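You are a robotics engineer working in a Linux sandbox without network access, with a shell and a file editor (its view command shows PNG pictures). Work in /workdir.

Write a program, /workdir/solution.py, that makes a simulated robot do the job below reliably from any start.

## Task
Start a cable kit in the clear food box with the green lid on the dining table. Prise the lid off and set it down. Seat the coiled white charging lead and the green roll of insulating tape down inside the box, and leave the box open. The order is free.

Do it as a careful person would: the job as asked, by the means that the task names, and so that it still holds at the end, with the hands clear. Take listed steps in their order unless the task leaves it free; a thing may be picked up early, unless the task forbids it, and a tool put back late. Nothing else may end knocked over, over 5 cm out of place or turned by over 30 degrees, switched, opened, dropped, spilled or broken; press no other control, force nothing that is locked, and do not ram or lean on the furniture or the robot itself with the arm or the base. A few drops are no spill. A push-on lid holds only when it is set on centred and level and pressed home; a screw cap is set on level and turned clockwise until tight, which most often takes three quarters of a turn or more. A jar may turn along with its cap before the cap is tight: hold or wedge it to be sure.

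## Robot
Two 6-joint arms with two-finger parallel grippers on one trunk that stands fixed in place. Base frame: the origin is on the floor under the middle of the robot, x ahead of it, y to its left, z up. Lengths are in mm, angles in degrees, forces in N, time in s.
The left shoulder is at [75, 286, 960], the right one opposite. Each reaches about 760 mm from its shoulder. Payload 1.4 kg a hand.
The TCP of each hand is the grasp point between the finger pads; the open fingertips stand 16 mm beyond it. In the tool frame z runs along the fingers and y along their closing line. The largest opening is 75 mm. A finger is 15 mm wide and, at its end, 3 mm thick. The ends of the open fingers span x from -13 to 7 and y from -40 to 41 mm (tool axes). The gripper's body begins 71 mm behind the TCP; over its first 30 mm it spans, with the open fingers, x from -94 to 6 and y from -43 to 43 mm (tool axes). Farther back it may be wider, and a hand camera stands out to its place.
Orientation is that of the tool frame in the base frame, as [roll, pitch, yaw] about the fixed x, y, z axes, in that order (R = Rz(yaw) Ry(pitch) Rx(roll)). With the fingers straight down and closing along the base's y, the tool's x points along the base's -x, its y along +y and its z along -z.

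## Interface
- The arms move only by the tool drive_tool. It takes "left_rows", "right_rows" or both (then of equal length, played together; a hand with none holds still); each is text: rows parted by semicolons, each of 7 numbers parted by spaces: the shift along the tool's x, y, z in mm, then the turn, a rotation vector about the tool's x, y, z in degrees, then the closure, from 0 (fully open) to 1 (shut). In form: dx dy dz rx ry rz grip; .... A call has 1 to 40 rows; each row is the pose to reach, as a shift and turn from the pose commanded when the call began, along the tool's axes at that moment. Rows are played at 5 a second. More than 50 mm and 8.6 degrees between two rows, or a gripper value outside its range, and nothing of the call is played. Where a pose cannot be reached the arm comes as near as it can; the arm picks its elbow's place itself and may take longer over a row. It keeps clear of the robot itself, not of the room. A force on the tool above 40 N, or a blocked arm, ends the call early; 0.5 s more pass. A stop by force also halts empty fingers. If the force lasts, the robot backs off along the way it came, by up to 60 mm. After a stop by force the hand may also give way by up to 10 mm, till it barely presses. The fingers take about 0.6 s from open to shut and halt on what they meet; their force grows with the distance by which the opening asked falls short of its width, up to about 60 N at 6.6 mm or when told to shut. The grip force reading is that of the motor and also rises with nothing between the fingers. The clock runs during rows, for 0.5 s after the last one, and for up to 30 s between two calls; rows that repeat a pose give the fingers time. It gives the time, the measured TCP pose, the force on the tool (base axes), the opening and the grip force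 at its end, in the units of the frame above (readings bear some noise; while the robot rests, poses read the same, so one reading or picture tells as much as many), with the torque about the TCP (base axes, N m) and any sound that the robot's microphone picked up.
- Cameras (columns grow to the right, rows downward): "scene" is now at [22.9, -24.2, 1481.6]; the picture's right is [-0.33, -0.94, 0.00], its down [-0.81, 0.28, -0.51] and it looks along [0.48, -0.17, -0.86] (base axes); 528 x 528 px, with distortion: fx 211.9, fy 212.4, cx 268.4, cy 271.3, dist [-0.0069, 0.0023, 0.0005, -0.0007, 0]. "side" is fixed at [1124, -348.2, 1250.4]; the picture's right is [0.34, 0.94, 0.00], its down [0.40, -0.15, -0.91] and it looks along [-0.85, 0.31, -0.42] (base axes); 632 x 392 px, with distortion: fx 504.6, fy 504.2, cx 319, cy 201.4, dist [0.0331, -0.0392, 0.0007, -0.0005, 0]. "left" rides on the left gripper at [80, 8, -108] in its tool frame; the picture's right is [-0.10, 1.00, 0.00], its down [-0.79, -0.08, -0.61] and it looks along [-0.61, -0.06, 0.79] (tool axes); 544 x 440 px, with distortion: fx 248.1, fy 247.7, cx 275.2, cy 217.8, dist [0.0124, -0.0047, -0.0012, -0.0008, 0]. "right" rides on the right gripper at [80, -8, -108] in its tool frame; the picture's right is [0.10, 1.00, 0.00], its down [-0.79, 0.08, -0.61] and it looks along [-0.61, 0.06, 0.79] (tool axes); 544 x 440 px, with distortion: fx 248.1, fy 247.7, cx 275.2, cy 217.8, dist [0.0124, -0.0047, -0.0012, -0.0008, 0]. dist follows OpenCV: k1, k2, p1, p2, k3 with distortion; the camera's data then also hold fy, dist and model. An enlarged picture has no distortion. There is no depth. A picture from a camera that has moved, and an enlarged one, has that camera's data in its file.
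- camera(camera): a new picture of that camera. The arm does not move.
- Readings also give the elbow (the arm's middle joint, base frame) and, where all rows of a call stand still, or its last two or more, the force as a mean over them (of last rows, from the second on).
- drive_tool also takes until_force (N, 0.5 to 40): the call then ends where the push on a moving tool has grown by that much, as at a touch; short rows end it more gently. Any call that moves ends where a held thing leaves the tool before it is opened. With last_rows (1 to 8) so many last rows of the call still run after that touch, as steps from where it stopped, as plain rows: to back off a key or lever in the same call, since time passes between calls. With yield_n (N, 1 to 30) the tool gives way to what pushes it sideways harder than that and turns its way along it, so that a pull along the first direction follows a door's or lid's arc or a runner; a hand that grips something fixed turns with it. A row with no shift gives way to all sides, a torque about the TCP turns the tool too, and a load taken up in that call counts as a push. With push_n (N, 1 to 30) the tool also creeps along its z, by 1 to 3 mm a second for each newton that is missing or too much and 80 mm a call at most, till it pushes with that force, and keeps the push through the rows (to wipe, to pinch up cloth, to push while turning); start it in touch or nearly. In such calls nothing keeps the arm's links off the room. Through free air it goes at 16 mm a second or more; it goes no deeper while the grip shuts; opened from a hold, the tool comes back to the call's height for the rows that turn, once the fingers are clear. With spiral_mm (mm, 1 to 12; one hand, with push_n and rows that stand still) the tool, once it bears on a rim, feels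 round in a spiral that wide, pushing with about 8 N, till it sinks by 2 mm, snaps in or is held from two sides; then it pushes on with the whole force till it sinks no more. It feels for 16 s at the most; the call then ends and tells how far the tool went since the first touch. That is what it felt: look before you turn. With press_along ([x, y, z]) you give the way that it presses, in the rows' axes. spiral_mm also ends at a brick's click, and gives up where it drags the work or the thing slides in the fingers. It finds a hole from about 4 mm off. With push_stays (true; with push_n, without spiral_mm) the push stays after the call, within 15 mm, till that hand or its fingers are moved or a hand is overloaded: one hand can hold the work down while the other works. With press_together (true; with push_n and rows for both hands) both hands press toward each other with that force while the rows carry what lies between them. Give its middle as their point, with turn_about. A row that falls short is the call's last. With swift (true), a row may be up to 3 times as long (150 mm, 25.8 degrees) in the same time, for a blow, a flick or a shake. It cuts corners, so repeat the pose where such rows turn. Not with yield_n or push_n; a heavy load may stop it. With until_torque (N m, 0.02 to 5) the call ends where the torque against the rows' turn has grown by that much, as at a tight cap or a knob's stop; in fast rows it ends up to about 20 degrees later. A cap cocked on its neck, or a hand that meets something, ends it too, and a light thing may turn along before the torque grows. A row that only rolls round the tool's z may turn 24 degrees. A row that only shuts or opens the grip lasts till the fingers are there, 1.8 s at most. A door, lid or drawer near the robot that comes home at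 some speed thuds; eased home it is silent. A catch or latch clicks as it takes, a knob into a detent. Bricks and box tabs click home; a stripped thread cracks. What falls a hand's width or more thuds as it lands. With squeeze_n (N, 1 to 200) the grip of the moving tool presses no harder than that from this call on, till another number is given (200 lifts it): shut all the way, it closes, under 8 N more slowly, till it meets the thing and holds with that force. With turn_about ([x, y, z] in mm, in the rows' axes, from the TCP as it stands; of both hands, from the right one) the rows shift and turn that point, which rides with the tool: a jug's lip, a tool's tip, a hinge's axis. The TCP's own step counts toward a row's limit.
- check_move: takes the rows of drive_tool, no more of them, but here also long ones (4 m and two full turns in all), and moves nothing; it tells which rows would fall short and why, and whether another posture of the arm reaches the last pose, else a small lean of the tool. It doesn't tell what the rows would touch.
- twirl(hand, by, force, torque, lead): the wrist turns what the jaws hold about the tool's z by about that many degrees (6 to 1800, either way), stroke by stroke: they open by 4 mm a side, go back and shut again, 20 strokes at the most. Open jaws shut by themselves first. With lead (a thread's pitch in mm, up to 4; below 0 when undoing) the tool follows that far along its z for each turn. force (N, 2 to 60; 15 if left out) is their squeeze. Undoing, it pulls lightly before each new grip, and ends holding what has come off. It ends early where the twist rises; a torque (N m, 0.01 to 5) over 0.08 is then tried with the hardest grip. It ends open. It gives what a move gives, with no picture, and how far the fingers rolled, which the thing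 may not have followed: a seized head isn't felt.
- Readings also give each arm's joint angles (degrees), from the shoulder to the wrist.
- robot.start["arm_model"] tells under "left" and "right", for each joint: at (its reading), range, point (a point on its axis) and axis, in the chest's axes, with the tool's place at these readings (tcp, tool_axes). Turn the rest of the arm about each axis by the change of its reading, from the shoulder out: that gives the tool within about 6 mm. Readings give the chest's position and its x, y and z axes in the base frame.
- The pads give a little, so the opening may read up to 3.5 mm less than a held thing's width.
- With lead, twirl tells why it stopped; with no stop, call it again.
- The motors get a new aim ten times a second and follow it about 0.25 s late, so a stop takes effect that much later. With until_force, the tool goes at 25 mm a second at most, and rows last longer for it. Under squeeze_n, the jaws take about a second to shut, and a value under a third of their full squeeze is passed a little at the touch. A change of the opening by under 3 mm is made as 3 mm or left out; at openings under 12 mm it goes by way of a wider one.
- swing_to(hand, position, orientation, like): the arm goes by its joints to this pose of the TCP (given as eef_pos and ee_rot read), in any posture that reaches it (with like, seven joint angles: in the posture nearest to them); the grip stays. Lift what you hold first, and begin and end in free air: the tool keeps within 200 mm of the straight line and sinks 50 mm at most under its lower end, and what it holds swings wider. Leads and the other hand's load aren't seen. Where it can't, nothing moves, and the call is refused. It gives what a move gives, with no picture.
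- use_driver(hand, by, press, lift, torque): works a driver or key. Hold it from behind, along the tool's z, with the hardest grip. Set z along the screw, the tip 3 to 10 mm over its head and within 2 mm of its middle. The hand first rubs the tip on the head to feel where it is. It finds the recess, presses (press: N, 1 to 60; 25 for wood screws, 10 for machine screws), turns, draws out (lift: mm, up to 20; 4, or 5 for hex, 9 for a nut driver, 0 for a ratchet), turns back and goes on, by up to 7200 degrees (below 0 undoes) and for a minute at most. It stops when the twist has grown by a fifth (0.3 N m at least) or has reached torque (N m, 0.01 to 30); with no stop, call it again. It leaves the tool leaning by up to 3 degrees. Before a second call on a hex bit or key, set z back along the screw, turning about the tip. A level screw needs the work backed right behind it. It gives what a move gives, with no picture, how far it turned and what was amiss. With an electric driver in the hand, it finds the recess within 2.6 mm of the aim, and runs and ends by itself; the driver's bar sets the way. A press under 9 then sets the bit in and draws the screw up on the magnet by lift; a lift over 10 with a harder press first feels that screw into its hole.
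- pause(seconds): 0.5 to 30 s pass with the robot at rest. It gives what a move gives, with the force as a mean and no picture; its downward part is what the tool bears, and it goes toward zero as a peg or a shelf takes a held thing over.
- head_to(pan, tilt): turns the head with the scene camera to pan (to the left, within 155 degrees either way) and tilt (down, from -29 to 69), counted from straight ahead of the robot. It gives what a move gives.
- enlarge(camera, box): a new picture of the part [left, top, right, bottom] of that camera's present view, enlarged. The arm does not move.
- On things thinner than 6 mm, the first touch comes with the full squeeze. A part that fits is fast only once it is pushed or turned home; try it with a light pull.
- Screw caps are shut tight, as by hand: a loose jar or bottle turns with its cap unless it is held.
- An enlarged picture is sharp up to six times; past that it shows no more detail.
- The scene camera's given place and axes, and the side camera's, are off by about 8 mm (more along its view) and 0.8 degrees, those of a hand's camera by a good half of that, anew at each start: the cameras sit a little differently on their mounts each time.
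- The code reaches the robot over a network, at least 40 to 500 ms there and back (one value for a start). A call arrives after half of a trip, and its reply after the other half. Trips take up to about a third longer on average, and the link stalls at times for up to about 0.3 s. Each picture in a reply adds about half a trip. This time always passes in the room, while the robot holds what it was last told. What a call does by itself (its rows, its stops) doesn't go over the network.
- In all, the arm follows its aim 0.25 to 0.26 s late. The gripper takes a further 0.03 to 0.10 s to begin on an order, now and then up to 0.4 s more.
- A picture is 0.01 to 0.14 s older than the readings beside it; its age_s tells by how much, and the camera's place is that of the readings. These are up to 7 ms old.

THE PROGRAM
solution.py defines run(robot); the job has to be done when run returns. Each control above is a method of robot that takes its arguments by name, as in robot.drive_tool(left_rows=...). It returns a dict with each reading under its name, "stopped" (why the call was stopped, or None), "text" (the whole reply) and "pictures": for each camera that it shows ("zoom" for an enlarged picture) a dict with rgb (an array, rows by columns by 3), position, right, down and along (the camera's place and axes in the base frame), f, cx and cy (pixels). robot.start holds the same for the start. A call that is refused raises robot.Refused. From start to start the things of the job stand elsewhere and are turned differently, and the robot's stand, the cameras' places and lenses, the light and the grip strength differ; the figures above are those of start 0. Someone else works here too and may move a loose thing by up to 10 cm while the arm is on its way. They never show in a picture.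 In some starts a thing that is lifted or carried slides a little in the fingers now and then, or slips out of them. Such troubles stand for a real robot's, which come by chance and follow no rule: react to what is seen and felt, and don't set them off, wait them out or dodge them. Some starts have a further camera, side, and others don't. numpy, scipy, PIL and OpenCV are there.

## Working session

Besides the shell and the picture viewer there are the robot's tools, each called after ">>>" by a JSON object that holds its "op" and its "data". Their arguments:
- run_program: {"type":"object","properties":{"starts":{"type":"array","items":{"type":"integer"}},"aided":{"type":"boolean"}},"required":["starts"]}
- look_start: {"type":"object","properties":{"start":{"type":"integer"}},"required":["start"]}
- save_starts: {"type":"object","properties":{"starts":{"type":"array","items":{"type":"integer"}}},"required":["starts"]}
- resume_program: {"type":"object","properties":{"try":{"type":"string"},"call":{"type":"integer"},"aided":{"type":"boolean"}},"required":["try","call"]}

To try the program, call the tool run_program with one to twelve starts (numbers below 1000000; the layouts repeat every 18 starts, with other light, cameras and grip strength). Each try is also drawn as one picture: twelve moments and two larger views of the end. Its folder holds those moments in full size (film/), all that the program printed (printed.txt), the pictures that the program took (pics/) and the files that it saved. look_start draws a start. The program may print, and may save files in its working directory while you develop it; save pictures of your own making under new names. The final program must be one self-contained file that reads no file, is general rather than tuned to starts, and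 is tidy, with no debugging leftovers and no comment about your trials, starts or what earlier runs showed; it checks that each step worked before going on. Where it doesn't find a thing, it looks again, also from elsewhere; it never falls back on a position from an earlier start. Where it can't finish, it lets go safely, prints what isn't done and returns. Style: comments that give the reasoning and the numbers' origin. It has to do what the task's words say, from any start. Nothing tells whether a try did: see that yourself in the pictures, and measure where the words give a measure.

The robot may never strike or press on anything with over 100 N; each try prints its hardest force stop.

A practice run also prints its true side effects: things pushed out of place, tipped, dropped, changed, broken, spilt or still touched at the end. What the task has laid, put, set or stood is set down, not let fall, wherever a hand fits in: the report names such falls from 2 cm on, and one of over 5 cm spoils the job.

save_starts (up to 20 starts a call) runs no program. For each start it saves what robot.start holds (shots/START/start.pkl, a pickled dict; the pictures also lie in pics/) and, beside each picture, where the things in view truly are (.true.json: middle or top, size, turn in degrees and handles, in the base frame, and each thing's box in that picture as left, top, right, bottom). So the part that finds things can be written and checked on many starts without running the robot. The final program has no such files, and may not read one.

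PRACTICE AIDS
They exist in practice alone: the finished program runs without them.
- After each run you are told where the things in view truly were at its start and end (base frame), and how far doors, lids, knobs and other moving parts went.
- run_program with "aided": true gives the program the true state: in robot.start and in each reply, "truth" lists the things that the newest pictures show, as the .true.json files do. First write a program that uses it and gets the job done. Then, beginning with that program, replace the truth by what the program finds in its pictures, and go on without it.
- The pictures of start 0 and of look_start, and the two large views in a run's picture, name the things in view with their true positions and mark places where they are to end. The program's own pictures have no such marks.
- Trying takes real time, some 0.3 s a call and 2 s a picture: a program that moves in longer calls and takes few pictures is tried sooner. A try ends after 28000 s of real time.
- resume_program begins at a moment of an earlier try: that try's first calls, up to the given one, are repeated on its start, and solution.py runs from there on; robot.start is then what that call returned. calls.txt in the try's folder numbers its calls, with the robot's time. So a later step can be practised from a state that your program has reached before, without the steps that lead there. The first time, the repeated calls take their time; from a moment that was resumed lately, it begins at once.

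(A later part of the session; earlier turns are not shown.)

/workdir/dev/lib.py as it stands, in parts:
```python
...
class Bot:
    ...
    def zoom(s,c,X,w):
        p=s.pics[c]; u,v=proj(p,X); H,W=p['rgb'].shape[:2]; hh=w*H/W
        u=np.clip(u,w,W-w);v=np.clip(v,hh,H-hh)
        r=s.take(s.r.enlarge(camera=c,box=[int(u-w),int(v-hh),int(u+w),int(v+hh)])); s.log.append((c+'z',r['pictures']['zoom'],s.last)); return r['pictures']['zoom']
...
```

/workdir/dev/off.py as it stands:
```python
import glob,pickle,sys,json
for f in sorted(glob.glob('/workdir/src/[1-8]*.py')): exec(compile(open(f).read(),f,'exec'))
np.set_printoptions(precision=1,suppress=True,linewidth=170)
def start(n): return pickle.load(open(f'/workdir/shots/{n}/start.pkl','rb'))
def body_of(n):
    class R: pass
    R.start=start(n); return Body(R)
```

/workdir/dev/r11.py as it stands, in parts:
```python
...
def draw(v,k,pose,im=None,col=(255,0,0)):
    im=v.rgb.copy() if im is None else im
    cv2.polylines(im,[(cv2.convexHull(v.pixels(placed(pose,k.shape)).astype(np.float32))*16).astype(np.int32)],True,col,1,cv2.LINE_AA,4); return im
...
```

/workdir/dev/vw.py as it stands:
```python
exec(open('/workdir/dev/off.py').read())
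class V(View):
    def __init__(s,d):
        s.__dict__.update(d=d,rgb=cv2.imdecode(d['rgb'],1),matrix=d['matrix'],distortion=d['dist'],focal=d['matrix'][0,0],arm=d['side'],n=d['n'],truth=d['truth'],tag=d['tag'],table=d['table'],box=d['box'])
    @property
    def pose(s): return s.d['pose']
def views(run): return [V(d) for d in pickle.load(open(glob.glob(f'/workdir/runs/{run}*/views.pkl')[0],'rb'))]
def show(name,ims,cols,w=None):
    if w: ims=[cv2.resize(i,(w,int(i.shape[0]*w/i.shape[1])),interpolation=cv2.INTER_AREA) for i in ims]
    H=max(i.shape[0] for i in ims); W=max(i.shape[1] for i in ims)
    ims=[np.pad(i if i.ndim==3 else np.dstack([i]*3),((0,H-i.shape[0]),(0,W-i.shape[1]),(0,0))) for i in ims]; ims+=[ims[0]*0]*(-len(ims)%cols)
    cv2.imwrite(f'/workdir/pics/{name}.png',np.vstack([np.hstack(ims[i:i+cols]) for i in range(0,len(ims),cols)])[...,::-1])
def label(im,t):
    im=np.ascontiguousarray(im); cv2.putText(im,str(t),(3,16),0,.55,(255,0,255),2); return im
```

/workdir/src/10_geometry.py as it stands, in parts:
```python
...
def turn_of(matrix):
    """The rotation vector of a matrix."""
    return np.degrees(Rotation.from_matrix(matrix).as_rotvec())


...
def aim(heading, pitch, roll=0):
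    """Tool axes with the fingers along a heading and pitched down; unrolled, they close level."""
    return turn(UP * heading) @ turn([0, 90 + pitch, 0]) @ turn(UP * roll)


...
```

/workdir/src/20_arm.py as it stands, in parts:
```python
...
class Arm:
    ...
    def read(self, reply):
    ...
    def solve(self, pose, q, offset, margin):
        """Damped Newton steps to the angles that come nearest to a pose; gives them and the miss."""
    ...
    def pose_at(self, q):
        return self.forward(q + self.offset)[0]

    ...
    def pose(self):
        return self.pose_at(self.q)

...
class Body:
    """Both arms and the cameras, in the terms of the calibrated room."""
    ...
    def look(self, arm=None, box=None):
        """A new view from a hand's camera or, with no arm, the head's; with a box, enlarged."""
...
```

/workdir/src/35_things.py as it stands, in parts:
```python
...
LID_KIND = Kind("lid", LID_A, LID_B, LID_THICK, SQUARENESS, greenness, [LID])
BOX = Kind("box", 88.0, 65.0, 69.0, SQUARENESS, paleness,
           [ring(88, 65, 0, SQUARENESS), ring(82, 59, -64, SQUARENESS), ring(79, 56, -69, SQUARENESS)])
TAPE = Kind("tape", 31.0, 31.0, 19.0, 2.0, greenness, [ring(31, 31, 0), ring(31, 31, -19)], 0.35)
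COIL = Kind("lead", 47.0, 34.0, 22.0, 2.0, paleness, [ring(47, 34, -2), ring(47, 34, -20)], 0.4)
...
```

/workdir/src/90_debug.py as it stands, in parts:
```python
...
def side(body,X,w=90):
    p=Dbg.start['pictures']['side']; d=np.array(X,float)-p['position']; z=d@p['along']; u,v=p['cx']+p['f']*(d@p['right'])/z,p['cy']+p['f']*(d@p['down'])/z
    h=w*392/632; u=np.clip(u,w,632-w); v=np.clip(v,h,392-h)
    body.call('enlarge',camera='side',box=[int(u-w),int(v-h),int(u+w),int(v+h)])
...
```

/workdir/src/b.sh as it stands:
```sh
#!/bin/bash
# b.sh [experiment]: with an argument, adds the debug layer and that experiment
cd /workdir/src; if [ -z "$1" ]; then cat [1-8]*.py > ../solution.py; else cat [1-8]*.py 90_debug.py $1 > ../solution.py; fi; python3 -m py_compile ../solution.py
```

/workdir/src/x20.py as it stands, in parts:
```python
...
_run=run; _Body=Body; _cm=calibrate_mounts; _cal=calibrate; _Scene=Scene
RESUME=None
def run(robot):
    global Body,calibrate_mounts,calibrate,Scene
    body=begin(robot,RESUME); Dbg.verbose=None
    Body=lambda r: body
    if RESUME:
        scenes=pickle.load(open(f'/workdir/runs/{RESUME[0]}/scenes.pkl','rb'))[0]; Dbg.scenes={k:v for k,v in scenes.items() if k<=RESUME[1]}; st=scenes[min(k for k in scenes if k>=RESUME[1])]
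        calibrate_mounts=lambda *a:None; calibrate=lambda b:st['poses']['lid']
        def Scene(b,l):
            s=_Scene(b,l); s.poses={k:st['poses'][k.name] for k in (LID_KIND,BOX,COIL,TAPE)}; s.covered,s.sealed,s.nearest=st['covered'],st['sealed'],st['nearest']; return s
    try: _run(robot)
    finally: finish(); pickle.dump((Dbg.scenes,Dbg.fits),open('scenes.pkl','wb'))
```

>>> {"op": "run_program", "data": {"starts": [0,5], "aided": true}}

```text
start 0: the program ran to its end; ended at 412 s after 268 calls; force stops 0; side effects: none; picture: runs/052_start0/film.png
truly, at the start (base frame, mm): food box middle [530.0, -50.0, 795.0], turned 0.0 degrees; coiled charging lead middle [524.0, -319.0, 771.0], turned -144.0 degrees; insulating tape middle [530.0, 107.0, 769.0], turned -125.0 degrees; lid middle [530.0, -50.0, 828.0], turned 0.0 degrees
truly, at the end (base frame, mm): food box middle [503.0, -41.0, 795.0], turned -3.0 degrees; coiled charging lead middle [542.0, -51.0, 775.0], turned -14.0 degrees; food box top [503.0, -41.0, 764.0], turned -3.0 degrees; insulating tape middle [469.0, -27.0, 773.0], turned -122.0 degrees
truly, parts that move: salt mill top turns from 0 (shut) to 360 (open) degrees: 0 at the start, 0 to 0 on the way, 0 at the end; wallet flap turns from 0 (shut) to 175 (open) degrees: -0 at the start, -0 to -0 on the way, -0 at the end; pepper mill top turns from 0 (shut) to 360 (open) degrees: 0 at the start, 0 to 0 on the way, 0 at the end

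[28] SEEN lid [539 -45 833] 0 box [539 -45 829] 0 lead [ 537 -314  782] -62 tape [538 111 779] 0
>> [28] prise  ([539. -45. 833.] ) left (51 19)
[50] l [482.9  24.1 818.9] F[-2 14  1] g18 ; r [ 520.  -123.3  815.2] F[  5 -14   0] g66  pop box [531, -52, 795] y3 t0 | lid [531, -51, 831] y3 t1
<< [53] prise 1 
[59] SEEN lid [537 -47 833] 3 box [537 -47 829] 3 lead [ 537 -314  782] -62 tape [538 111 779] -0
>> [59] take_lid_off 
pinch left 90 [717.4  73.3 828.8] -60 [-3.9 -3.1 76.4] [   3.2  125.8 -125.8]
held [-1.3 -6.7 76.5] [   1.9  128.6 -124.8] 8.5
held [-0.4 -7.6 76.9] [   1.8  130.2 -124. ] 8.5
<< [88] take_lid_off  
[94] SEEN lid [719  68 769] 30 box [534 -50 829] 4 lead [ 537 -314  782] -62 tape [538 111 779] 0
>> [94] pack  lead (12 right [552. -49. 786.] 75 68 0) -62 68
   fit 114 lead 0.66 [5.5 8.2 1.1]
<< [123] pack  
   fit 129 lead 0.63 [-0.9  0.1 -0. ]
   fit 129 lead 0.68 [-1.9 -0.5 -0. ]
[130] SEEN lid [719  67 769] 30 box [537 -50 829] 3 lead [566 -43 786] 64 tape [538 111 779] 0
>> [130] slide  lead [579. -60. 786.] right 30 68
<< [141] slide  
   fit 147 lead 0.65 [-1.7 -0.6 -0.1]
[148] SEEN lid [719  67 769] 30 box [537 -51 829] 3 lead [580 -53 786] 62 tape [538 111 779] 0
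>> [148] pack  tape (12 left [501. -40. 783.] 0 68 22) -15 68
Looking again: the tape is not where it was seen.
   fit 161 lead 0.68 [-2.   0.7 -0.1]
   fit 161 lead 0.68 [-1.6 -0.3 -0.1]
[162] SEEN lid [719  68 769] 30 box [537 -51 829] 3 lead [580 -53 786] 62 tape [582 172 779] -0
>> [162] pack  tape (12 left [500. -40. 783.] 0 68 22) 0 68
Looking again: the tape does not go down to the box's floor.
   fit 206 lead 0.53 [-1.1  0.3 -0. ]
   fit 206 lead 0.68 [-1.9 -2.7 -0.1]
[207] SEEN lid [719  68 769] 30 box [511 -36 829] -2 lead [553 -42 786] 60 tape [582 170 779] -0
>> [207] pack  tape (13 left [475. -23. 783.] -15 76 22) -15 76
Looking again: a finger came down on the tape.
   fit 226 lead 0.54 [-1.1  1.5 -0. ]
   fit 226 lead 0.68 [-1.6  1.2 -0. ]
   fit 226 lead 0.64 [-1.8 -2.5 -0.1]
[227] SEEN lid [724  61 769] 30 box [511 -36 829] -2 lead [554 -41 786] 59 tape [652 154 779] 1
>> [227] pack  tape (13 left [475. -22. 783.] 0 68 22) 0 60
<< [261] pack  
   fit 267 lead 0.57 [-1.5  2.   0. ]
   fit 267 lead 0.54 [-1.2  3.5  0. ]
   fit 268 tape 0.66 [-1.  -0.6 -0. ]
   fit 268 tape 0.66 [-1.2 -0.4 -0. ]
[268] SEEN lid [724  62 769] 30 box [511 -36 829] -2 lead [493 -59 782] -73 tape [478 -23 783] -1
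The lid is off, and the lead and the tape lie in the open box.

start 5: the program ran to its end; ended at 707 s after 410 calls; force stops 0; side effects: food box was pushed out of place; picture: runs/052_start5/film.png
truly, at the start (base frame, mm): food box middle [530.0, 50.0, 795.0], turned 0.0 degrees; coiled charging lead middle [512.0, -82.0, 771.0], turned 33.0 degrees; insulating tape middle [505.0, 199.0, 769.0], turned 36.0 degrees; lid middle [530.0, 50.0, 828.0], turned 0.0 degrees
truly, at the end (base frame, mm): food box middle [586.0, 28.0, 795.0], turned 2.0 degrees; coiled charging lead middle [618.0, 32.0, 775.0], turned 12.0 degrees; food box top [586.0, 28.0, 764.0], turned 2.0 degrees; insulating tape middle [547.0, 41.0, 773.0], turned 45.0 degrees
truly, parts that move: salt mill top turns from 0 (shut) to 360 (open) degrees: 0 at the start, 0 to 0 on the way, 0 at the end; wallet flap turns from 0 (shut) to 175 (open) degrees: -0 at the start, -0 to -0 on the way, -0 at the end; pepper mill top turns from 0 (shut) to 360 (open) degrees: 0 at the start, 0 to 0 on the way, 0 at the end
   fit 200 lead 0.49 [0.3 0.1 0. ]
   fit 202 lead 0.55 [-2.2  5.7 -3.9]
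   fit 208 lead 0.52 [ 1.6 -3.5 -3.8]
   fit 208 lead 0.23 [5.1 5.1 5.9]
   fit 211 lead 0.69 [-0.2 -4.7  1.5]
[213] SEEN lid [724 137 771] 31 box [567  29 831] 2 lead [597  53 786] -79 tape [576 194 781] 0
>> [213] pack  tape (11 left [531.  13. 785.] -15 68 -22) -15 68
Looking again: the tape does not go down to the box's floor.
   fit 257 lead 0.39 [-1.3 -0.9  0. ]
   fit 258 lead 0.46 [-1.4 -0.9  0. ]
   fit 259 lead 0.27 [5. 4. 0.]
   fit 260 lead 0.38 [ 1. -5.  0.]
   fit 261 lead 0.45 [-1.5  0.4  0. ]
   fit 261 lead 0.40 [ 4.9 -1.   0. ]
   fit 263 lead 0.54 [ 1.5 -6.8 -4.8]
   fit 263 lead 0.35 [-2.6  9.7  4. ]
   fit 269 lead 0.53 [ 1.3 -3.8 -2.9]
   fit 269 lead 0.50 [-14.1  -4.3   0.5]
   fit 272 lead 0.26 [-2.   0.5  4. ]
   fit 272 lead 0.63 [-5.8 -5.2  1. ]
[274] SEEN lid [724 136 771] 31 box [567  29 831] 2 lead [610  62 785] -65 tape [573 193 781] 0
>> [274] pack  tape (13 left [537.  16. 785.] -30 68 -22) -30 68
Looking again: the tape does not go down to the box's floor.
   fit 319 lead 0.41 [-1.5 -1.   0. ]
   fit 319 lead 0.42 [1.7 3.2 0. ]
   fit 320 lead 0.45 [-1.5 -0.8  0. ]
   fit 321 lead 0.28 [5.3 7.1 0. ]
   fit 322 lead 0.36 [ 0.8 -5.2  0. ]
   fit 323 lead 0.36 [4.  1.1 0. ]
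   fit 325 lead 0.34 [-3.1  9.6  4.1]
   fit 325 lead 0.53 [-0.   5.1 -1.6]
   fit 331 lead 0.63 [ 0.2 -0.3 -2.6]
[333] SEEN lid [724 136 771] 31 box [567  28 831] 2 lead [580  17 781] -89 tape [572 192 781] 0
>> [333] slide  lead [611.  38. 781.] left -45 60
<< [344] slide  
   fit 351 lead 0.47 [-1.7 -0.7  0. ]
   fit 352 lead 0.31 [6.7 8.5 0. ]
   fit 354 lead 0.36 [ 0.8 -4.4  0. ]
   fit 356 lead 0.42 [4.5 5.2 1.3]
   fit 356 lead 0.59 [-2.5  1.3 -4.7]
[358] SEEN lid [727 137 771] 32 box [582  21 831] 1 lead [620  17 779] 86 tape [572 192 781] 0
>> [358] pack  tape (11 left [546.  35. 785.] 0 68 22) 0 68
<< [390] pack  
   fit 396 lead 0.49 [0.3 0.5 0. ]
   fit 396 lead 0.38 [-0.5 -0.7 -0. ]
   fit 397 lead 0.46 [-1.4 -0.9  0. ]
   fit 398 lead 0.23 [3.5 6.6 0. ]
   fit 399 lead 0.35 [ 0.8 -4.7  0. ]
   fit 400 lead 0.38 [4.  1.3 0. ]
   fit 402 lead 0.46 [-1.9  6.1 -0.4]
   fit 402 lead 0.38 [ 1.9 -1.1  2.2]
   fit 405 lead 0.47 [-0.5 -4.9 -1.2]
   fit 408 lead 0.52 [-11.2  -2.4  -0.2]
   fit 408 lead 0.56 [-0.4  4.4 -2.6]
[410] SEEN lid [727 137 771] 32 box [582  21 831] 1 lead [620  21 781] -89 tape [545  34 785] 1
The lid is off, and the lead and the tape lie in the open box.
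```

```bash
cd /workdir; for d in runs/052*; do echo $d; cut -c1-190 $d/printed.txt; done
```

```text
runs/052_start0
box [530, -50, 795] y0 t0 | lid [530, -50, 828] y0 t0 | coil [524, -319, 771] y-144 t0 | tape [530, 107, 769] y-125 t0
adjust 9 [538.7 -45.4 832.8] 0.5 worst 0.99 [-0.7 -0.4  0.4 -0.   1.1  4.7] [-0.2  0.2 -0.2 -0.5  0.1  6.9] [ 1.3 -3.7 -1.6  0.8  0.1  0.3] [-4.6 -0.1  5.8] [ 4.   3.2 -7.7] 0.7s
[28] SEEN lid [539 -45 833] 0 box [539 -45 829] 0 lead [ 537 -314  782] -62 tape [538 111 779] 0
>> [28] prise  ([539. -45. 833.] ) left (51 19)
[50] l [482.9  24.1 818.9] F[-2 14  1] g18 ; r [ 520.  -123.3  815.2] F[  5 -14   0] g66  pop box [531, -52, 795] y3 t0 | lid [531, -51, 831] y3 t1
<< [53] prise 1 
[59] SEEN lid [537 -47 833] 3 box [537 -47 829] 3 lead [ 537 -314  782] -62 tape [538 111 779] -0
>> [59] take_lid_off 
pinch left 90 [717.4  73.3 828.8] -60 [-3.9 -3.1 76.4] [   3.2  125.8 -125.8]
held [-1.3 -6.7 76.5] [   1.9  128.6 -124.8] 8.5
held [-0.4 -7.6 76.9] [   1.8  130.2 -124. ] 8.5
<< [88] take_lid_off  
[94] SEEN lid [719  68 769] 30 box [534 -50 829] 4 lead [ 537 -314  782] -62 tape [538 111 779] 0
>> [94] pack  lead (12 right [552. -49. 786.] 75 68 0) -62 68
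   fit 114 lead 0.66 [5.5 8.2 1.1]
<< [123] pack  
   fit 129 lead 0.63 [-0.9  0.1 -0. ]
   fit 129 lead 0.68 [-1.9 -0.5 -0. ]
[130] SEEN lid [719  67 769] 30 box [537 -50 829] 3 lead [566 -43 786] 64 tape [538 111 779] 0
>> [130] slide  lead [579. -60. 786.] right 30 68
<< [141] slide  
   fit 147 lead 0.65 [-1.7 -0.6 -0.1]
[148] SEEN lid [719  67 769] 30 box [537 -51 829] 3 lead [580 -53 786] 62 tape [538 111 779] 0
>> [148] pack  tape (12 left [501. -40. 783.] 0 68 22) -15 68
Looking again: the tape is not where it was seen.
   fit 161 lead 0.68 [-2.   0.7 -0.1]
   fit 161 lead 0.68 [-1.6 -0.3 -0.1]
[162] SEEN lid [719  68 769] 30 box [537 -51 829] 3 lead [580 -53 786] 62 tape [582 172 779] -0
>> [162] pack  tape (12 left [500. -40. 783.] 0 68 22) 0 68
Looking again: the tape does not go down to the box's floor.
   fit 206 lead 0.53 [-1.1  0.3 -0. ]
   fit 206 lead 0.68 [-1.9 -2.7 -0.1]
[207] SEEN lid [719  68 769] 30 box [511 -36 829] -2 lead [553 -42 786] 60 tape [582 170 779] -0
>> [207] pack  tape (13 left [475. -23. 783.] -15 76 22) -15 76
Looking again: a finger came down on the tape.
   fit 226 lead 0.54 [-1.1  1.5 -0. ]
   fit 226 lead 0.68 [-1.6  1.2 -0. ]
   fit 226 lead 0.64 [-1.8 -2.5 -0.1]
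[227] SEEN lid [724  61 769] 30 box [511 -36 829] -2 lead [554 -41 786] 59 tape [652 154 779] 1
>> [227] pack  tape (13 left [475. -22. 783.] 0 68 22) 0 60
<< [261] pack  
   fit 267 lead 0.57 [-1.5  2.   0. ]
   fit 267 lead 0.54 [-1.2  3.5  0. ]
   fit 268 tape 0.66 [-1.  -0.6 -0. ]
   fit 268 tape 0.66 [-1.2 -0.4 -0. ]
[268] SEEN lid [724  62 769] 30 box [511 -36 829] -2 lead [493 -59 782] -73 tape [478 -23 783] -1
The lid is off, and the lead and the tape lie in the open box.
runs/052_start5
box [530, 50, 795] y0 t0 | lid [530, 50, 828] y0 t0 | coil [512, -82, 771] y33 t0 | tape [505, 199, 769] y36 t0
adjust 9 [527.9  43.  835.1] -0.4 worst 1.14 [-1.5 -0.4  0.1  1.5 -4.5  1.2] [-0.6 -0.1  0.2  3.8  1.6  1. ] [0.3 4.  3.  0.1 0.6 0.1] [-6.6  2.6  6. ] [-8.9  0.2  3.8] 0.6s
[28] SEEN lid [528  43 835] -0 box [528  43 831] -0 lead [509 -88 784] -68 tape [504 193 781] -0
>> [28] slide  tape [539. 193. 781.] left -15 68
Looking again: the tape is not where it was seen.
[41] SEEN lid [528  43 835] -0 box [528  43 831] -0 lead [509 -88 784] -68 tape [576 194 781] 0
>> [41] prise  ([528.  43. 835.] ) left (51 19)
[67] l [475.1 107.9 818.6] F[-5 18  2] g17 ; r [508.2 -34.7 819. ] F[  0 -17   1] g66  pop box [534, 45, 797] y4 t2 | lid [533, 45, 832] y3 t4
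<< [70] prise 1 
[76] SEEN lid [531  40 835] 2 box [531  40 831] 2 lead [509 -88 784] -68 tape [576 194 781] 0
>> [76] take_lid_off 
pinch left 90 [731.4 139.7 831.1] -60 [-3.2 -3.1 76.5] [   2.6  126.1 -126.1]
held [ 5.2 -8.8 76.4] [   4.8 -130.   122.5] 8.6
held [ 5.4 -6.8 76.6] [   4.6 -128.3  123.3] 8.6
<< [104] take_lid_off  
[110] SEEN lid [725 137 771] 32 box [526  37 831] 2 lead [509 -88 784] -68 tape [576 194 781] 0
>> [110] pack  lead (9 right [517.  36. 788.] 90 52 0) 112 52
   fit 113 lead 0.64 [-1.1 -3.7 -0.6]
   fit 131 lead 0.66 [-2.9  2.  -0.4]
<< [144] pack  
   fit 150 lead 0.39 [ 0.7 -0.4  0. ]
   fit 151 lead 0.46 [-1.6 -0.7  0. ]
   fit 152 lead 0.27 [4.9 5.8 0. ]
   fit 153 lead 0.39 [-1.8  1.1  0. ]
   fit 154 lead 0.40 [ 2.1 -4.1  0. ]
   fit 156 lead 0.54 [ 1.6 -4.6 -4.6]
   fit 156 lead 0.36 [-0.3  3.7  5.8]
   fit 159 lead 0.33 [  2.7 -14.4   1.5]
   fit 162 lead 0.46 [-10.3   1.7   1.1]
   fit 162 lead 0.42 [ 1.6 -1.1 -1.2]
   fit 165 lead 0.25 [  0.4 -10.1   3.1]
   fit 165 lead 0.23 [ 1.1 -2.9  0.2]
Looking again: the lead is nowhere to be seen.
   fit 171 lead 0.39 [ 0.7 -0.4  0. ]
   fit 172 lead 0.47 [-1.5 -0.7  0. ]
   fit 173 lead 0.33 [7.2 8.5 0. ]
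   fit 174 lead 0.41 [-0.5 -0.7  0. ]
   fit 175 lead 0.36 [ 1.  -5.2  0. ]
   fit 177 lead 0.57 [ 0.2 -3.9 -5.4]
[179] SEEN lid [725 137 771] 32 box [526  35 831] 2 lead [529  15 779] 70 tape [576 194 781] 0
>> [179] slide  lead [568.  26. 779.] left -45 68
<< [190] slide  
   fit 196 lead 0.38 [-0.4  0.4  0. ]
   fit 197 lead 0.47 [-1.5 -0.7  0. ]
   fit 198 lead 0.28 [5.6 4.4 0. ]
   fit 199 lead 0.36 [ 1.1 -4.7  0. ]
   fit 200 lead 0.49 [0.3 0.1 0. ]
   fit 202 lead 0.55 [-2.2  5.7 -3.9]
   fit 208 lead 0.52 [ 1.6 -3.5 -3.8]
   fit 208 lead 0.23 [5.1 5.1 5.9]
   fit 211 lead 0.69 [-0.2 -4.7  1.5]
[213] SEEN lid [724 137 771] 31 box [567  29 831] 2 lead [597  53 786] -79 tape [576 194 781] 0
>> [213] pack  tape (11 left [531.  13. 785.] -15 68 -22) -15 68
Looking again: the tape does not go down to the box's floor.
   fit 257 lead 0.39 [-1.3 -0.9  0. ]
   fit 258 lead 0.46 [-1.4 -0.9  0. ]
   fit 259 lead 0.27 [5. 4. 0.]
   fit 260 lead 0.38 [ 1. -5.  0.]
   fit 261 lead 0.45 [-1.5  0.4  0. ]
   fit 261 lead 0.40 [ 4.9 -1.   0. ]
   fit 263 lead 0.54 [ 1.5 -6.8 -4.8]
   fit 263 lead 0.35 [-2.6  9.7  4. ]
   fit 269 lead 0.53 [ 1.3 -3.8 -2.9]
   fit 269 lead 0.50 [-14.1  -4.3   0.5]
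   fit 272 lead 0.26 [-2.   0.5  4. ]
   fit 272 lead 0.63 [-5.8 -5.2  1. ]
[274] SEEN lid [724 136 771] 31 box [567  29 831] 2 lead [610  62 785] -65 tape [573 193 781] 0
>> [274] pack  tape (13 left [537.  16. 785.] -30 68 -22) -30 68
Looking again: the tape does not go down to the box's floor.
   fit 319 lead 0.41 [-1.5 -1.   0. ]
   fit 319 lead 0.42 [1.7 3.2 0. ]
   fit 320 lead 0.45 [-1.5 -0.8  0. ]
   fit 321 lead 0.28 [5.3 7.1 0. ]
   fit 322 lead 0.36 [ 0.8 -5.2  0. ]
   fit 323 lead 0.36 [4.  1.1 0. ]
   fit 325 lead 0.34 [-3.1  9.6  4.1]
   fit 325 lead 0.53 [-0.   5.1 -1.6]
   fit 331 lead 0.63 [ 0.2 -0.3 -2.6]
[333] SEEN lid [724 136 771] 31 box [567  28 831] 2 lead [580  17 781] -89 tape [572 192 781] 0
>> [333] slide  lead [611.  38. 781.] left -45 60
<< [344] slide  
   fit 351 lead 0.47 [-1.7 -0.7  0. ]
   fit 352 lead 0.31 [6.7 8.5 0. ]
   fit 354 lead 0.36 [ 0.8 -4.4  0. ]
   fit 356 lead 0.42 [4.5 5.2 1.3]
   fit 356 lead 0.59 [-2.5  1.3 -4.7]
[358] SEEN lid [727 137 771] 32 box [582  21 831] 1 lead [620  17 779] 86 tape [572 192 781] 0
>> [358] pack  tape (11 left [546.  35. 785.] 0 68 22) 0 68
<< [390] pack  
   fit 396 lead 0.49 [0.3 0.5 0. ]
   fit 396 lead 0.38 [-0.5 -0.7 -0. ]
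   fit 397 lead 0.46 [-1.4 -0.9  0. ]
   fit 398 lead 0.23 [3.5 6.6 0. ]
   fit 399 lead 0.35 [ 0.8 -4.7  0. ]
   fit 400 lead 0.38 [4.  1.3 0. ]
   fit 402 lead 0.46 [-1.9  6.1 -0.4]
   fit 402 lead 0.38 [ 1.9 -1.1  2.2]
   fit 405 lead 0.47 [-0.5 -4.9 -1.2]
   fit 408 lead 0.52 [-11.2  -2.4  -0.2]
   fit 408 lead 0.56 [-0.4  4.4 -2.6]
[410] SEEN lid [727 137 771] 32 box [582  21 831] 1 lead [620  21 781] -89 tape [545  34 785] 1
The lid is off, and the lead and the tape lie in the open box.
```

```bash
cd /workdir/dev; cat > r15.py <<'E'
exec(open('/workdir/dev/r11.py').read().split("if __name__")[0])
# r15.py RUN first last cols : views with fits drawn
K={k.name:k for k in (COIL,TAPE,BOX,LID_KIND)}
fits=pickle.load(open(glob.glob(f'/workdir/runs/{sys.argv[1]}*/scenes.pkl')[0],'rb'))[1]
ims=[]
sel=set()
for a in sys.argv[3:]:
    r=[int(x) for x in a.split('-')]; sel|=set(range(r[0],r[-1]+1))
for v in views(sys.argv[1]):
    if v.n in sel and (v.box is not None or v.arm):
        im=v.rgb.copy()
        for n,k,g,p,s in fits:
            if n==v.n: im=draw(v,K[k],p,im,(255,0,0) if s>.55 else (0,0,255))
        ims.append(label(im,f'{v.n} {v.tag}'))
show('t',ims,int(sys.argv[2]),480)
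E
python3 r15.py 052_start0 4 114-116 129 147 170-192 206 210-215 267
```

```text
(no output)
```

View /workdir/pics/t.png

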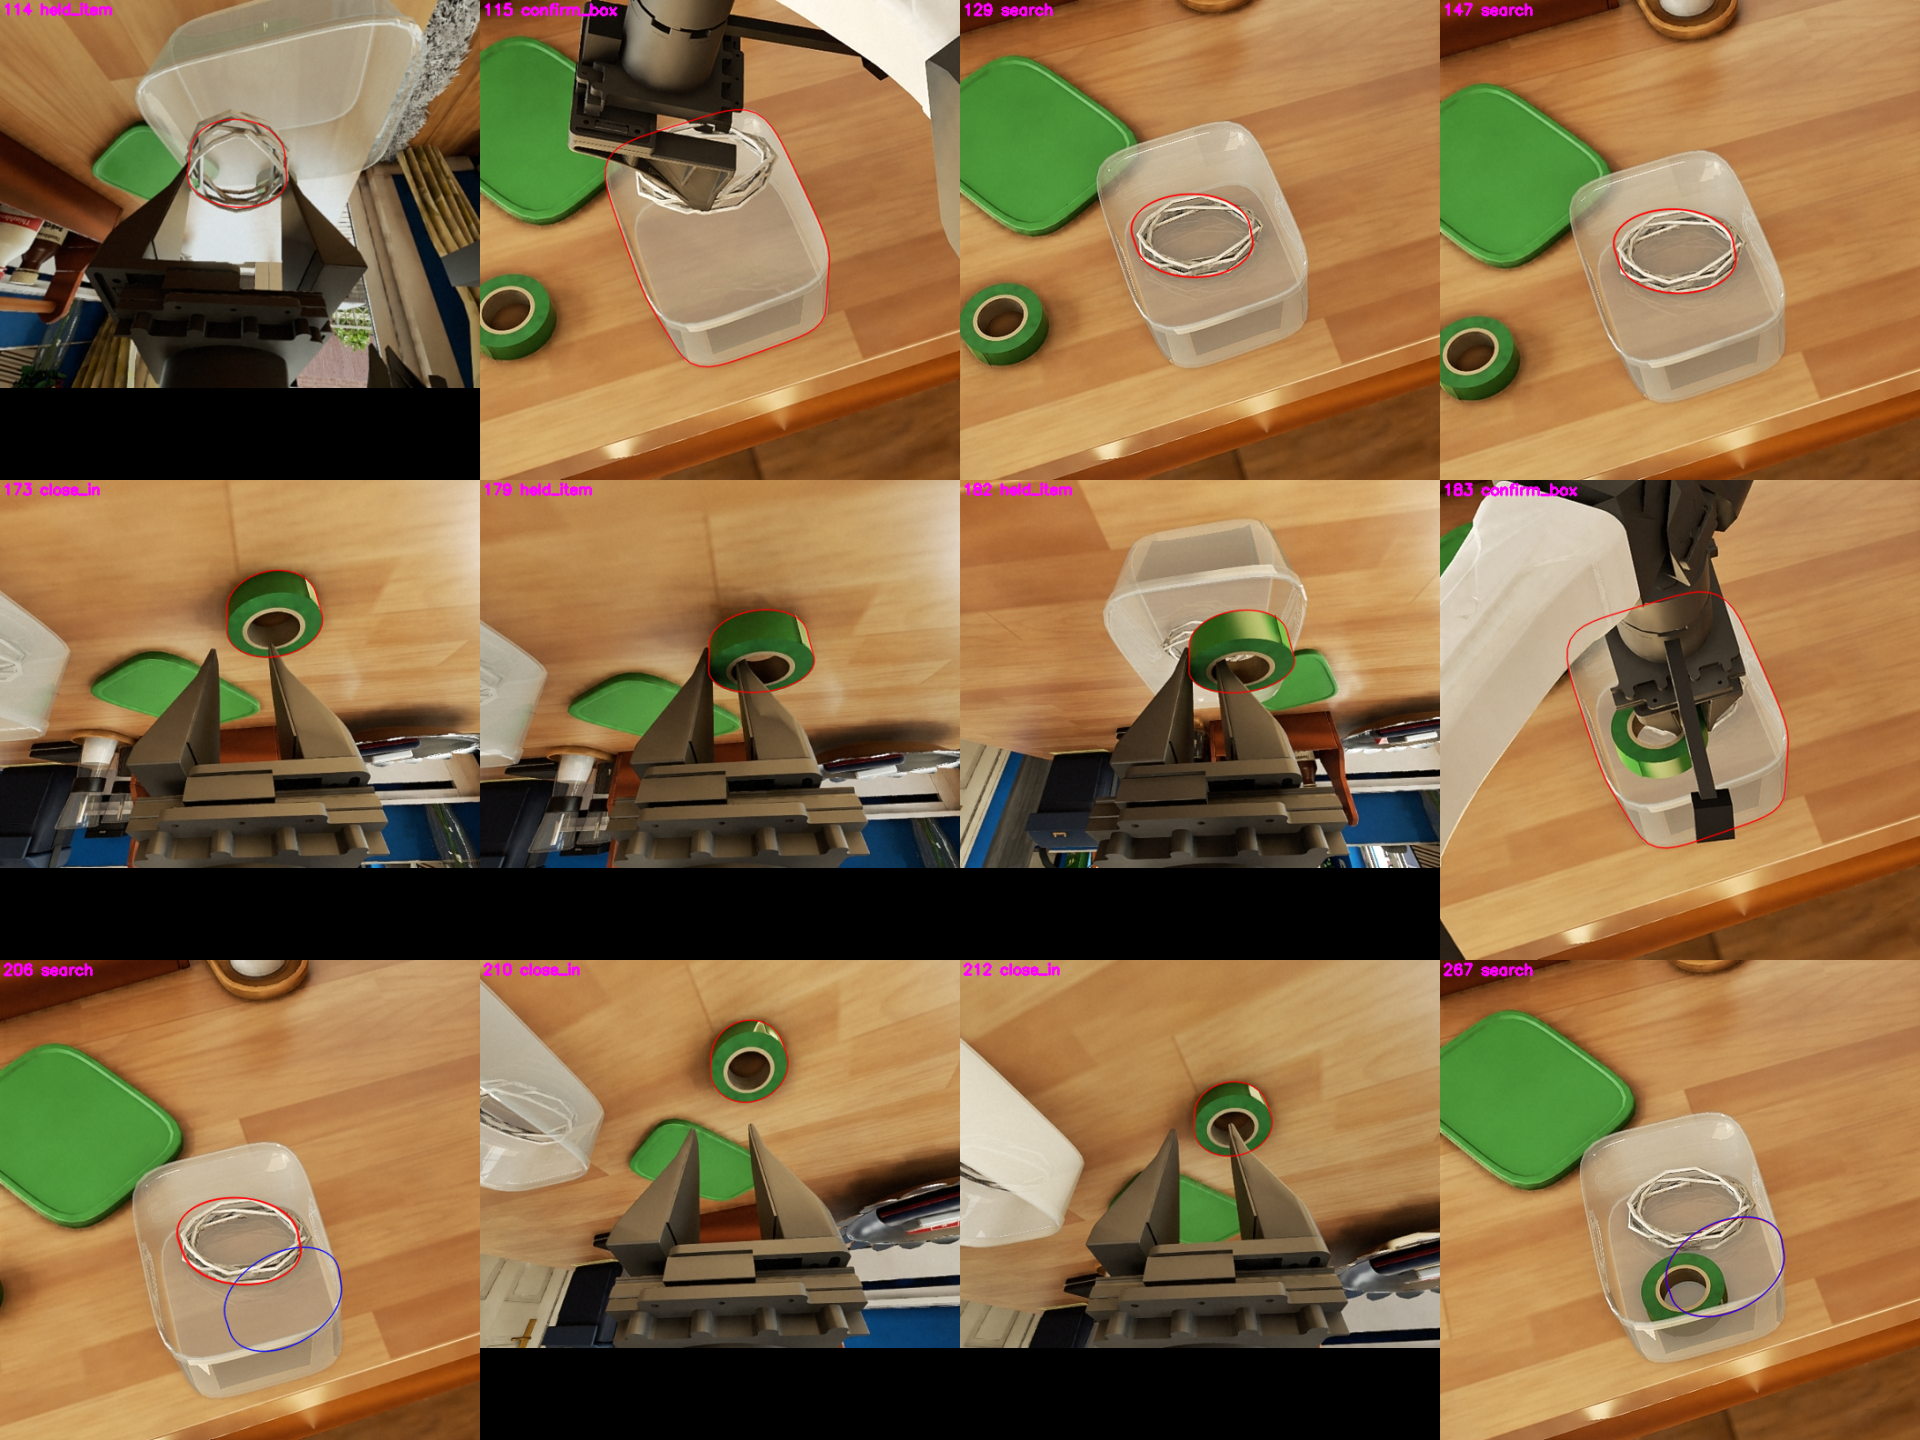

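```bash
cd /workdir/src; sed -e "s/^RESUME=None/RESUME=('052_start0',156)/" -e "s/Dbg.verbose=None/Dbg.verbose=True/" x20.py > x21.py; cat >> x21.py <<'E'
MOST_STEPS=2
_creep=Body.creep
def creep(self,arm,pose,speed=5):
    r=_creep(self,arm,pose,speed); print('creep to',pose[0],'miss',arm.pose[0]-pose[0],'turn',turn_of(pose[1].T@arm.pose[1])); side(self,arm.pose[0]-arm.pose[1][:,2]*30,80); self.look(arm); return r
Body.creep=creep
E
./b.sh x21.py
```

```text
(no output)
```

>>> {"op": "resume_program", "data": {"try": "052_start0", "call": 156, "aided": true}}

```text
start 0: the program ran to its end; ended at 314 s after 58 calls; force stops 0; side effects: none; picture: runs/053_start0/film.png
truly, at the start (base frame, mm): food box middle [530.0, -50.0, 795.0], turned 0.0 degrees; coiled charging lead middle [524.0, -319.0, 771.0], turned -144.0 degrees; insulating tape middle [530.0, 107.0, 769.0], turned -125.0 degrees; lid middle [530.0, -50.0, 828.0], turned 0.0 degrees
truly, at the end (base frame, mm): food box middle [529.0, -56.0, 795.0], turned 2.0 degrees; coiled charging lead middle [568.0, -63.0, 775.0], turned -10.0 degrees; food box top [529.0, -56.0, 764.0], turned 2.0 degrees; insulating tape middle [492.0, -47.0, 773.0], turned -133.0 degrees
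truly, parts that move: salt mill top turns from 0 (shut) to 360 (open) degrees: 0 at the start, 0 to 0 on the way, 0 at the end; wallet flap turns from 0 (shut) to 175 (open) degrees: -0 at the start, -0 to -0 on the way, -0 at the end; pepper mill top turns from 0 (shut) to 360 (open) degrees: 0 at the start, 0 to 0 on the way, 0 at the end
.5] F[-3  0  1] g34   
[168] l [574.4 152.1 808.8] F[-6  2  1] g34   
[170] l [575.1 152.6 809.2] F[-6  2  0] g34   
[171] l [575.  151.1 808.8] F[-7  2  0] g34   
[172] l [576.7 150.2 808.2] F[ 2 -1  1] g34   
[174] l [573.9 151.3 804.6] F[-10   3   1] g34   
creep to [574.7 151.5 804.7] miss [-0.8 -0.2 -0.1] turn [ 0. -0. -0.]
[177] l [574.8 150.9 785.2] F[0 1 2] g34   
[178] l [575.3 151.  782.9] F[0 1 2] g34   
creep to [574.7 151.5 782.7] miss [ 0.6 -0.5  0.2] turn [ 0.1 -0.1 -0. ]
[181] l [575.3 150.8 780.4] F[-6  2  1] g15   tape [578, 167, 770] y-133 t0
[182] l [569.8 153.  794.8] F[ 0 -1 -3] g15   tape [571, 169, 783] y-133 t2
[184] l [571.5 152.3 857.8] F[-1  0 -3] g15   tape [573, 168, 846] y-133 t2
[185] l [485.2 -55.3 872.7] F[0 0 0] g15   tape [484, -39, 860] y-133 t0
[188] l [483.7 -54.9 844.6] F[-2  1 -1] g15   tape [482, -37, 832] y-133 t1
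[189] l [485.3 -55.9 848.1] F[ 4 -3 -1] g15   tape [484, -38, 835] y-133 t1
[190] l [486.3 -57.2 855.4] F[-1  0 -1] g15   tape [485, -39, 842] y-133 t1
[191] l [492.1 -63.5 822.5] F[-2  2  0] g15   tape [491, -46, 810] y-133 t1
[192] l [490.1 -60.9 807.3] F[-4  5  0] g15   tape [489, -44, 795] y-133 t2
[193] l [494.3 -64.9 822.2] F[-2  2  2] g15   tape [494, -49, 810] y-132 t1
[194] l [493.2 -64.5 786.4] F[ 4 -5  2] g15   tape [491, -47, 774] y-132 t1
[195] l [493.6 -64.1 786.3] F[ 2 -2  1] g15   tape [492, -47, 774] y-133 t1
creep to [492.3 -63.  784. ] miss [ 1.4 -1.2  2.3] turn [ 0.2 -0.2 -0. ]
[198] l [493.1 -63.5 784.1] F[ 4 -4  2] g25   tape [492, -47, 773] y-133 t0
[199] l [490.5 -61.7 802.5] F[ 0  0 -1] g25   
[200] l [493.7 -63.8 816.5] F[-3  2  2] g25   
creep to [493.1 -63.5 814.1] miss [ 0.6 -0.3  2.3] turn [ 0.  -0.1 -0. ]
[203] l [480.8 -52.2 868.7] F[ 5 -6 -2] g25   
<< [203] pack  
[204] l [469.3 -40.5 916.3] F[-4  2 -2] g25   
[205] l [339.1 411.2 986.9] F[-3 -4 -4] g25 ; r [ 567.3 -477.8 1009.2] F[ 2 -1  1] g0   
   fit 207 None 252 [708.4  66.3 779.4] d [ 17.2   0.9 -21.4] rot [ 0.   0.  30.3]
   fit 209 lead 0.53 [-0.9 -0.1 -0. ]
   fit 209 lead 0.55 [-0.9 -5.9  0. ]
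   fit 210 lead 0.53 [-7.5  2.5 -0.1]
   fit 211 lead 0.43 [ 1.3 -0.6  0. ]
   fit 212 lead 0.35 [-6.6  7.9  0. ]
   fit 213 lead 0.56 [ 1.7  1.5 -0. ]
   fit 213 lead 0.53 [ 0.7  1.2 -0. ]
   fit 214 tape 0.63 [-1.4 -0.5 -0. ]
   fit 214 tape 0.62 [-1.4 -0.3 -0. ]
[214] SEEN lid [719  68 769] 30 box [537 -51 829] 3 lead [527 -23 782] 40 tape [501 -42 783] -0
The lid is off, and the lead and the tape lie in the open box.
```

```bash
cd /workdir; cut -c1-150 runs/053*/printed.txt | grep -v "^   fit" | sed -n '8,75p'; python3 - <<'E'
exec(open('/workdir/dev/vw.py').read())
ims=[]
for f in sorted(glob.glob('/workdir/runs/053*/pics/*zoom.json')):
    z=json.load(open(f))
    if z['position'][0]>900: ims.append(label(cv2.imread(f[:-4]+'png')[...,::-1],f[-13:-10]))
show('t',ims[:9],3)
E
```

```text
[167] l [574.1 152.5 808.5] F[-3  0  1] g34   
[168] l [574.4 152.1 808.8] F[-6  2  1] g34   
[170] l [575.1 152.6 809.2] F[-6  2  0] g34   
[171] l [575.  151.1 808.8] F[-7  2  0] g34   
[172] l [576.7 150.2 808.2] F[ 2 -1  1] g34   
[174] l [573.9 151.3 804.6] F[-10   3   1] g34   
creep to [574.7 151.5 804.7] miss [-0.8 -0.2 -0.1] turn [ 0. -0. -0.]
[177] l [574.8 150.9 785.2] F[0 1 2] g34   
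[178] l [575.3 151.  782.9] F[0 1 2] g34   
creep to [574.7 151.5 782.7] miss [ 0.6 -0.5  0.2] turn [ 0.1 -0.1 -0. ]
[181] l [575.3 150.8 780.4] F[-6  2  1] g15   tape [578, 167, 770] y-133 t0
[182] l [569.8 153.  794.8] F[ 0 -1 -3] g15   tape [571, 169, 783] y-133 t2
[184] l [571.5 152.3 857.8] F[-1  0 -3] g15   tape [573, 168, 846] y-133 t2
[185] l [485.2 -55.3 872.7] F[0 0 0] g15   tape [484, -39, 860] y-133 t0
[188] l [483.7 -54.9 844.6] F[-2  1 -1] g15   tape [482, -37, 832] y-133 t1
[189] l [485.3 -55.9 848.1] F[ 4 -3 -1] g15   tape [484, -38, 835] y-133 t1
[190] l [486.3 -57.2 855.4] F[-1  0 -1] g15   tape [485, -39, 842] y-133 t1
[191] l [492.1 -63.5 822.5] F[-2  2  0] g15   tape [491, -46, 810] y-133 t1
[192] l [490.1 -60.9 807.3] F[-4  5  0] g15   tape [489, -44, 795] y-133 t2
[193] l [494.3 -64.9 822.2] F[-2  2  2] g15   tape [494, -49, 810] y-132 t1
[194] l [493.2 -64.5 786.4] F[ 4 -5  2] g15   tape [491, -47, 774] y-132 t1
[195] l [493.6 -64.1 786.3] F[ 2 -2  1] g15   tape [492, -47, 774] y-133 t1
creep to [492.3 -63.  784. ] miss [ 1.4 -1.2  2.3] turn [ 0.2 -0.2 -0. ]
[198] l [493.1 -63.5 784.1] F[ 4 -4  2] g25   tape [492, -47, 773] y-133 t0
[199] l [490.5 -61.7 802.5] F[ 0  0 -1] g25   
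[200] l [493.7 -63.8 816.5] F[-3  2  2] g25   
creep to [493.1 -63.5 814.1] miss [ 0.6 -0.3  2.3] turn [ 0.  -0.1 -0. ]
[203] l [480.8 -52.2 868.7] F[ 5 -6 -2] g25   
<< [203] pack  
[204] l [469.3 -40.5 916.3] F[-4  2 -2] g25   
[205] l [339.1 411.2 986.9] F[-3 -4 -4] g25 ; r [ 567.3 -477.8 1009.2] F[ 2 -1  1] g0   
[214] SEEN lid [719  68 769] 30 box [537 -51 829] 3 lead [527 -23 782] 40 tape [501 -42 783] -0
The lid is off, and the lead and the tape lie in the open box.
```

View /workdir/pics/t.png

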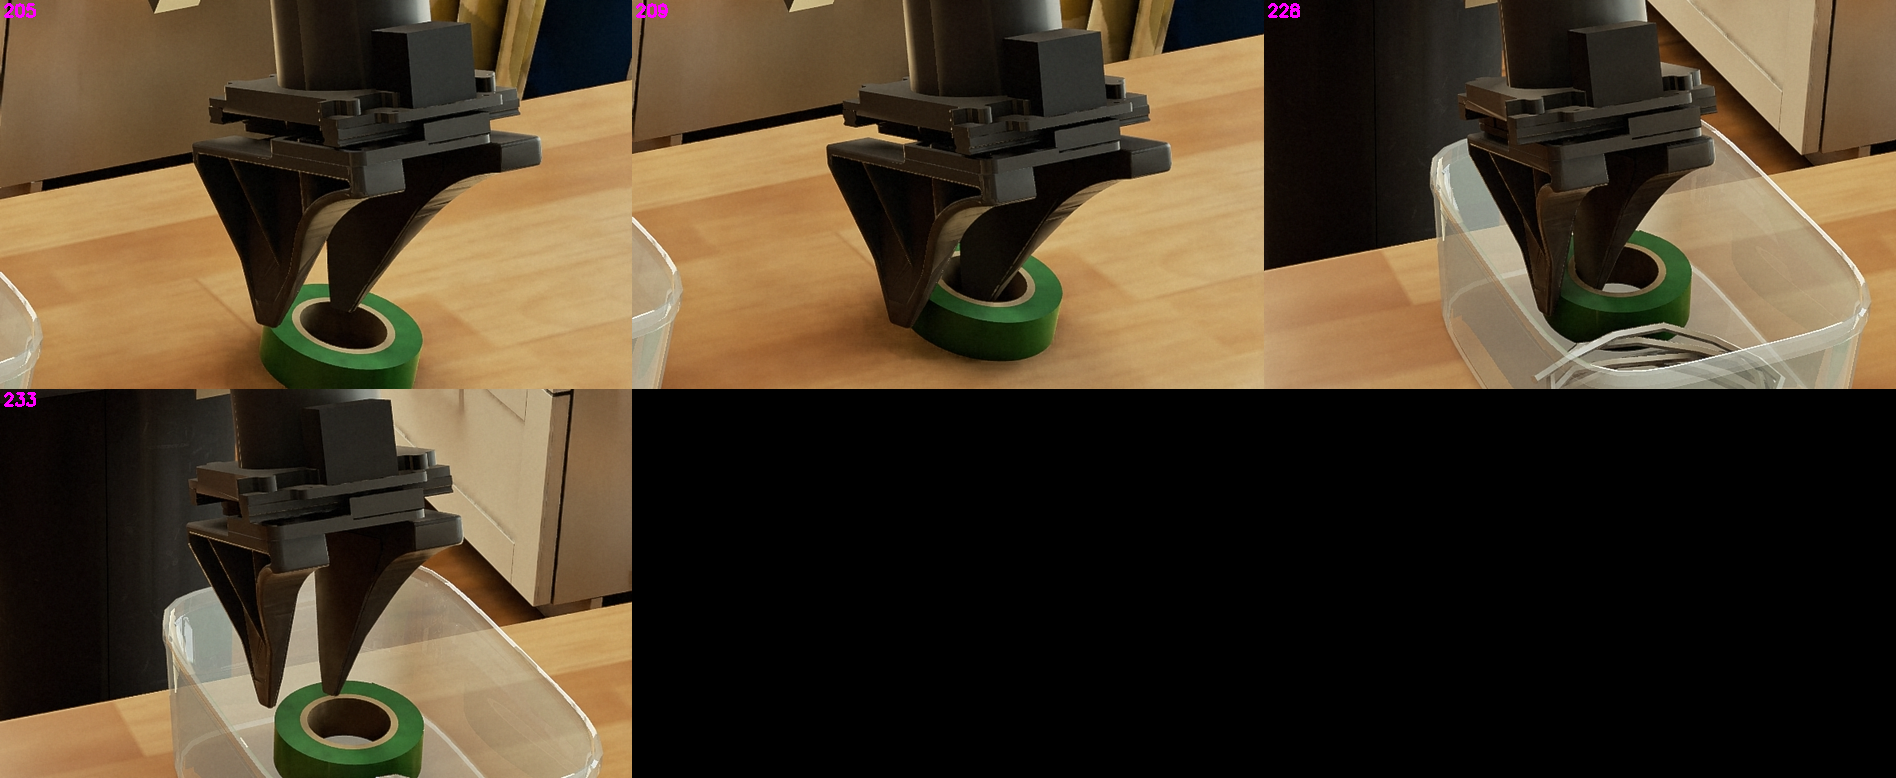

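```bash
cd /workdir/dev; python3 - <<'E'
exec(open('/workdir/dev/off.py').read())
b=body_of(0); A=b.left; print(A.low,A.high); A.offset=np.array([-0.7,-0.4,0.4,0,1.1,4.7])
for z in (784,820,850,880): 
    q,e=A.solve((np.array([492,-63,z]),aim(0,68)),A.zero,A.offset,3); print(z,q,round(e,1),A.pose_at(q)[0])
E
python3 r15.py 052_start5 4 131-133 150 156 159 196 257 351 396 402
```

```text
[-148.  -88.    2.  -88.    2. -118.] [173. 118. 175.  88. 178. 118.]
784 [ 42.2  74.8  30.3  58.1 103.3  34.6] 0.0 [492. -63. 784.]
820 [ 42.2  79.1  13.4  70.7 103.3  34.6] 0.1 [491.9 -62.9 820. ]
850 [ 42.2  78.1   8.7  76.1 103.3  34.6] 7.4 [487.5 -59.  848.4]
880 [ 42.2  76.2   6.1  80.3 103.3  34.6] 15.4 [482.1 -54.2 875.8]
```

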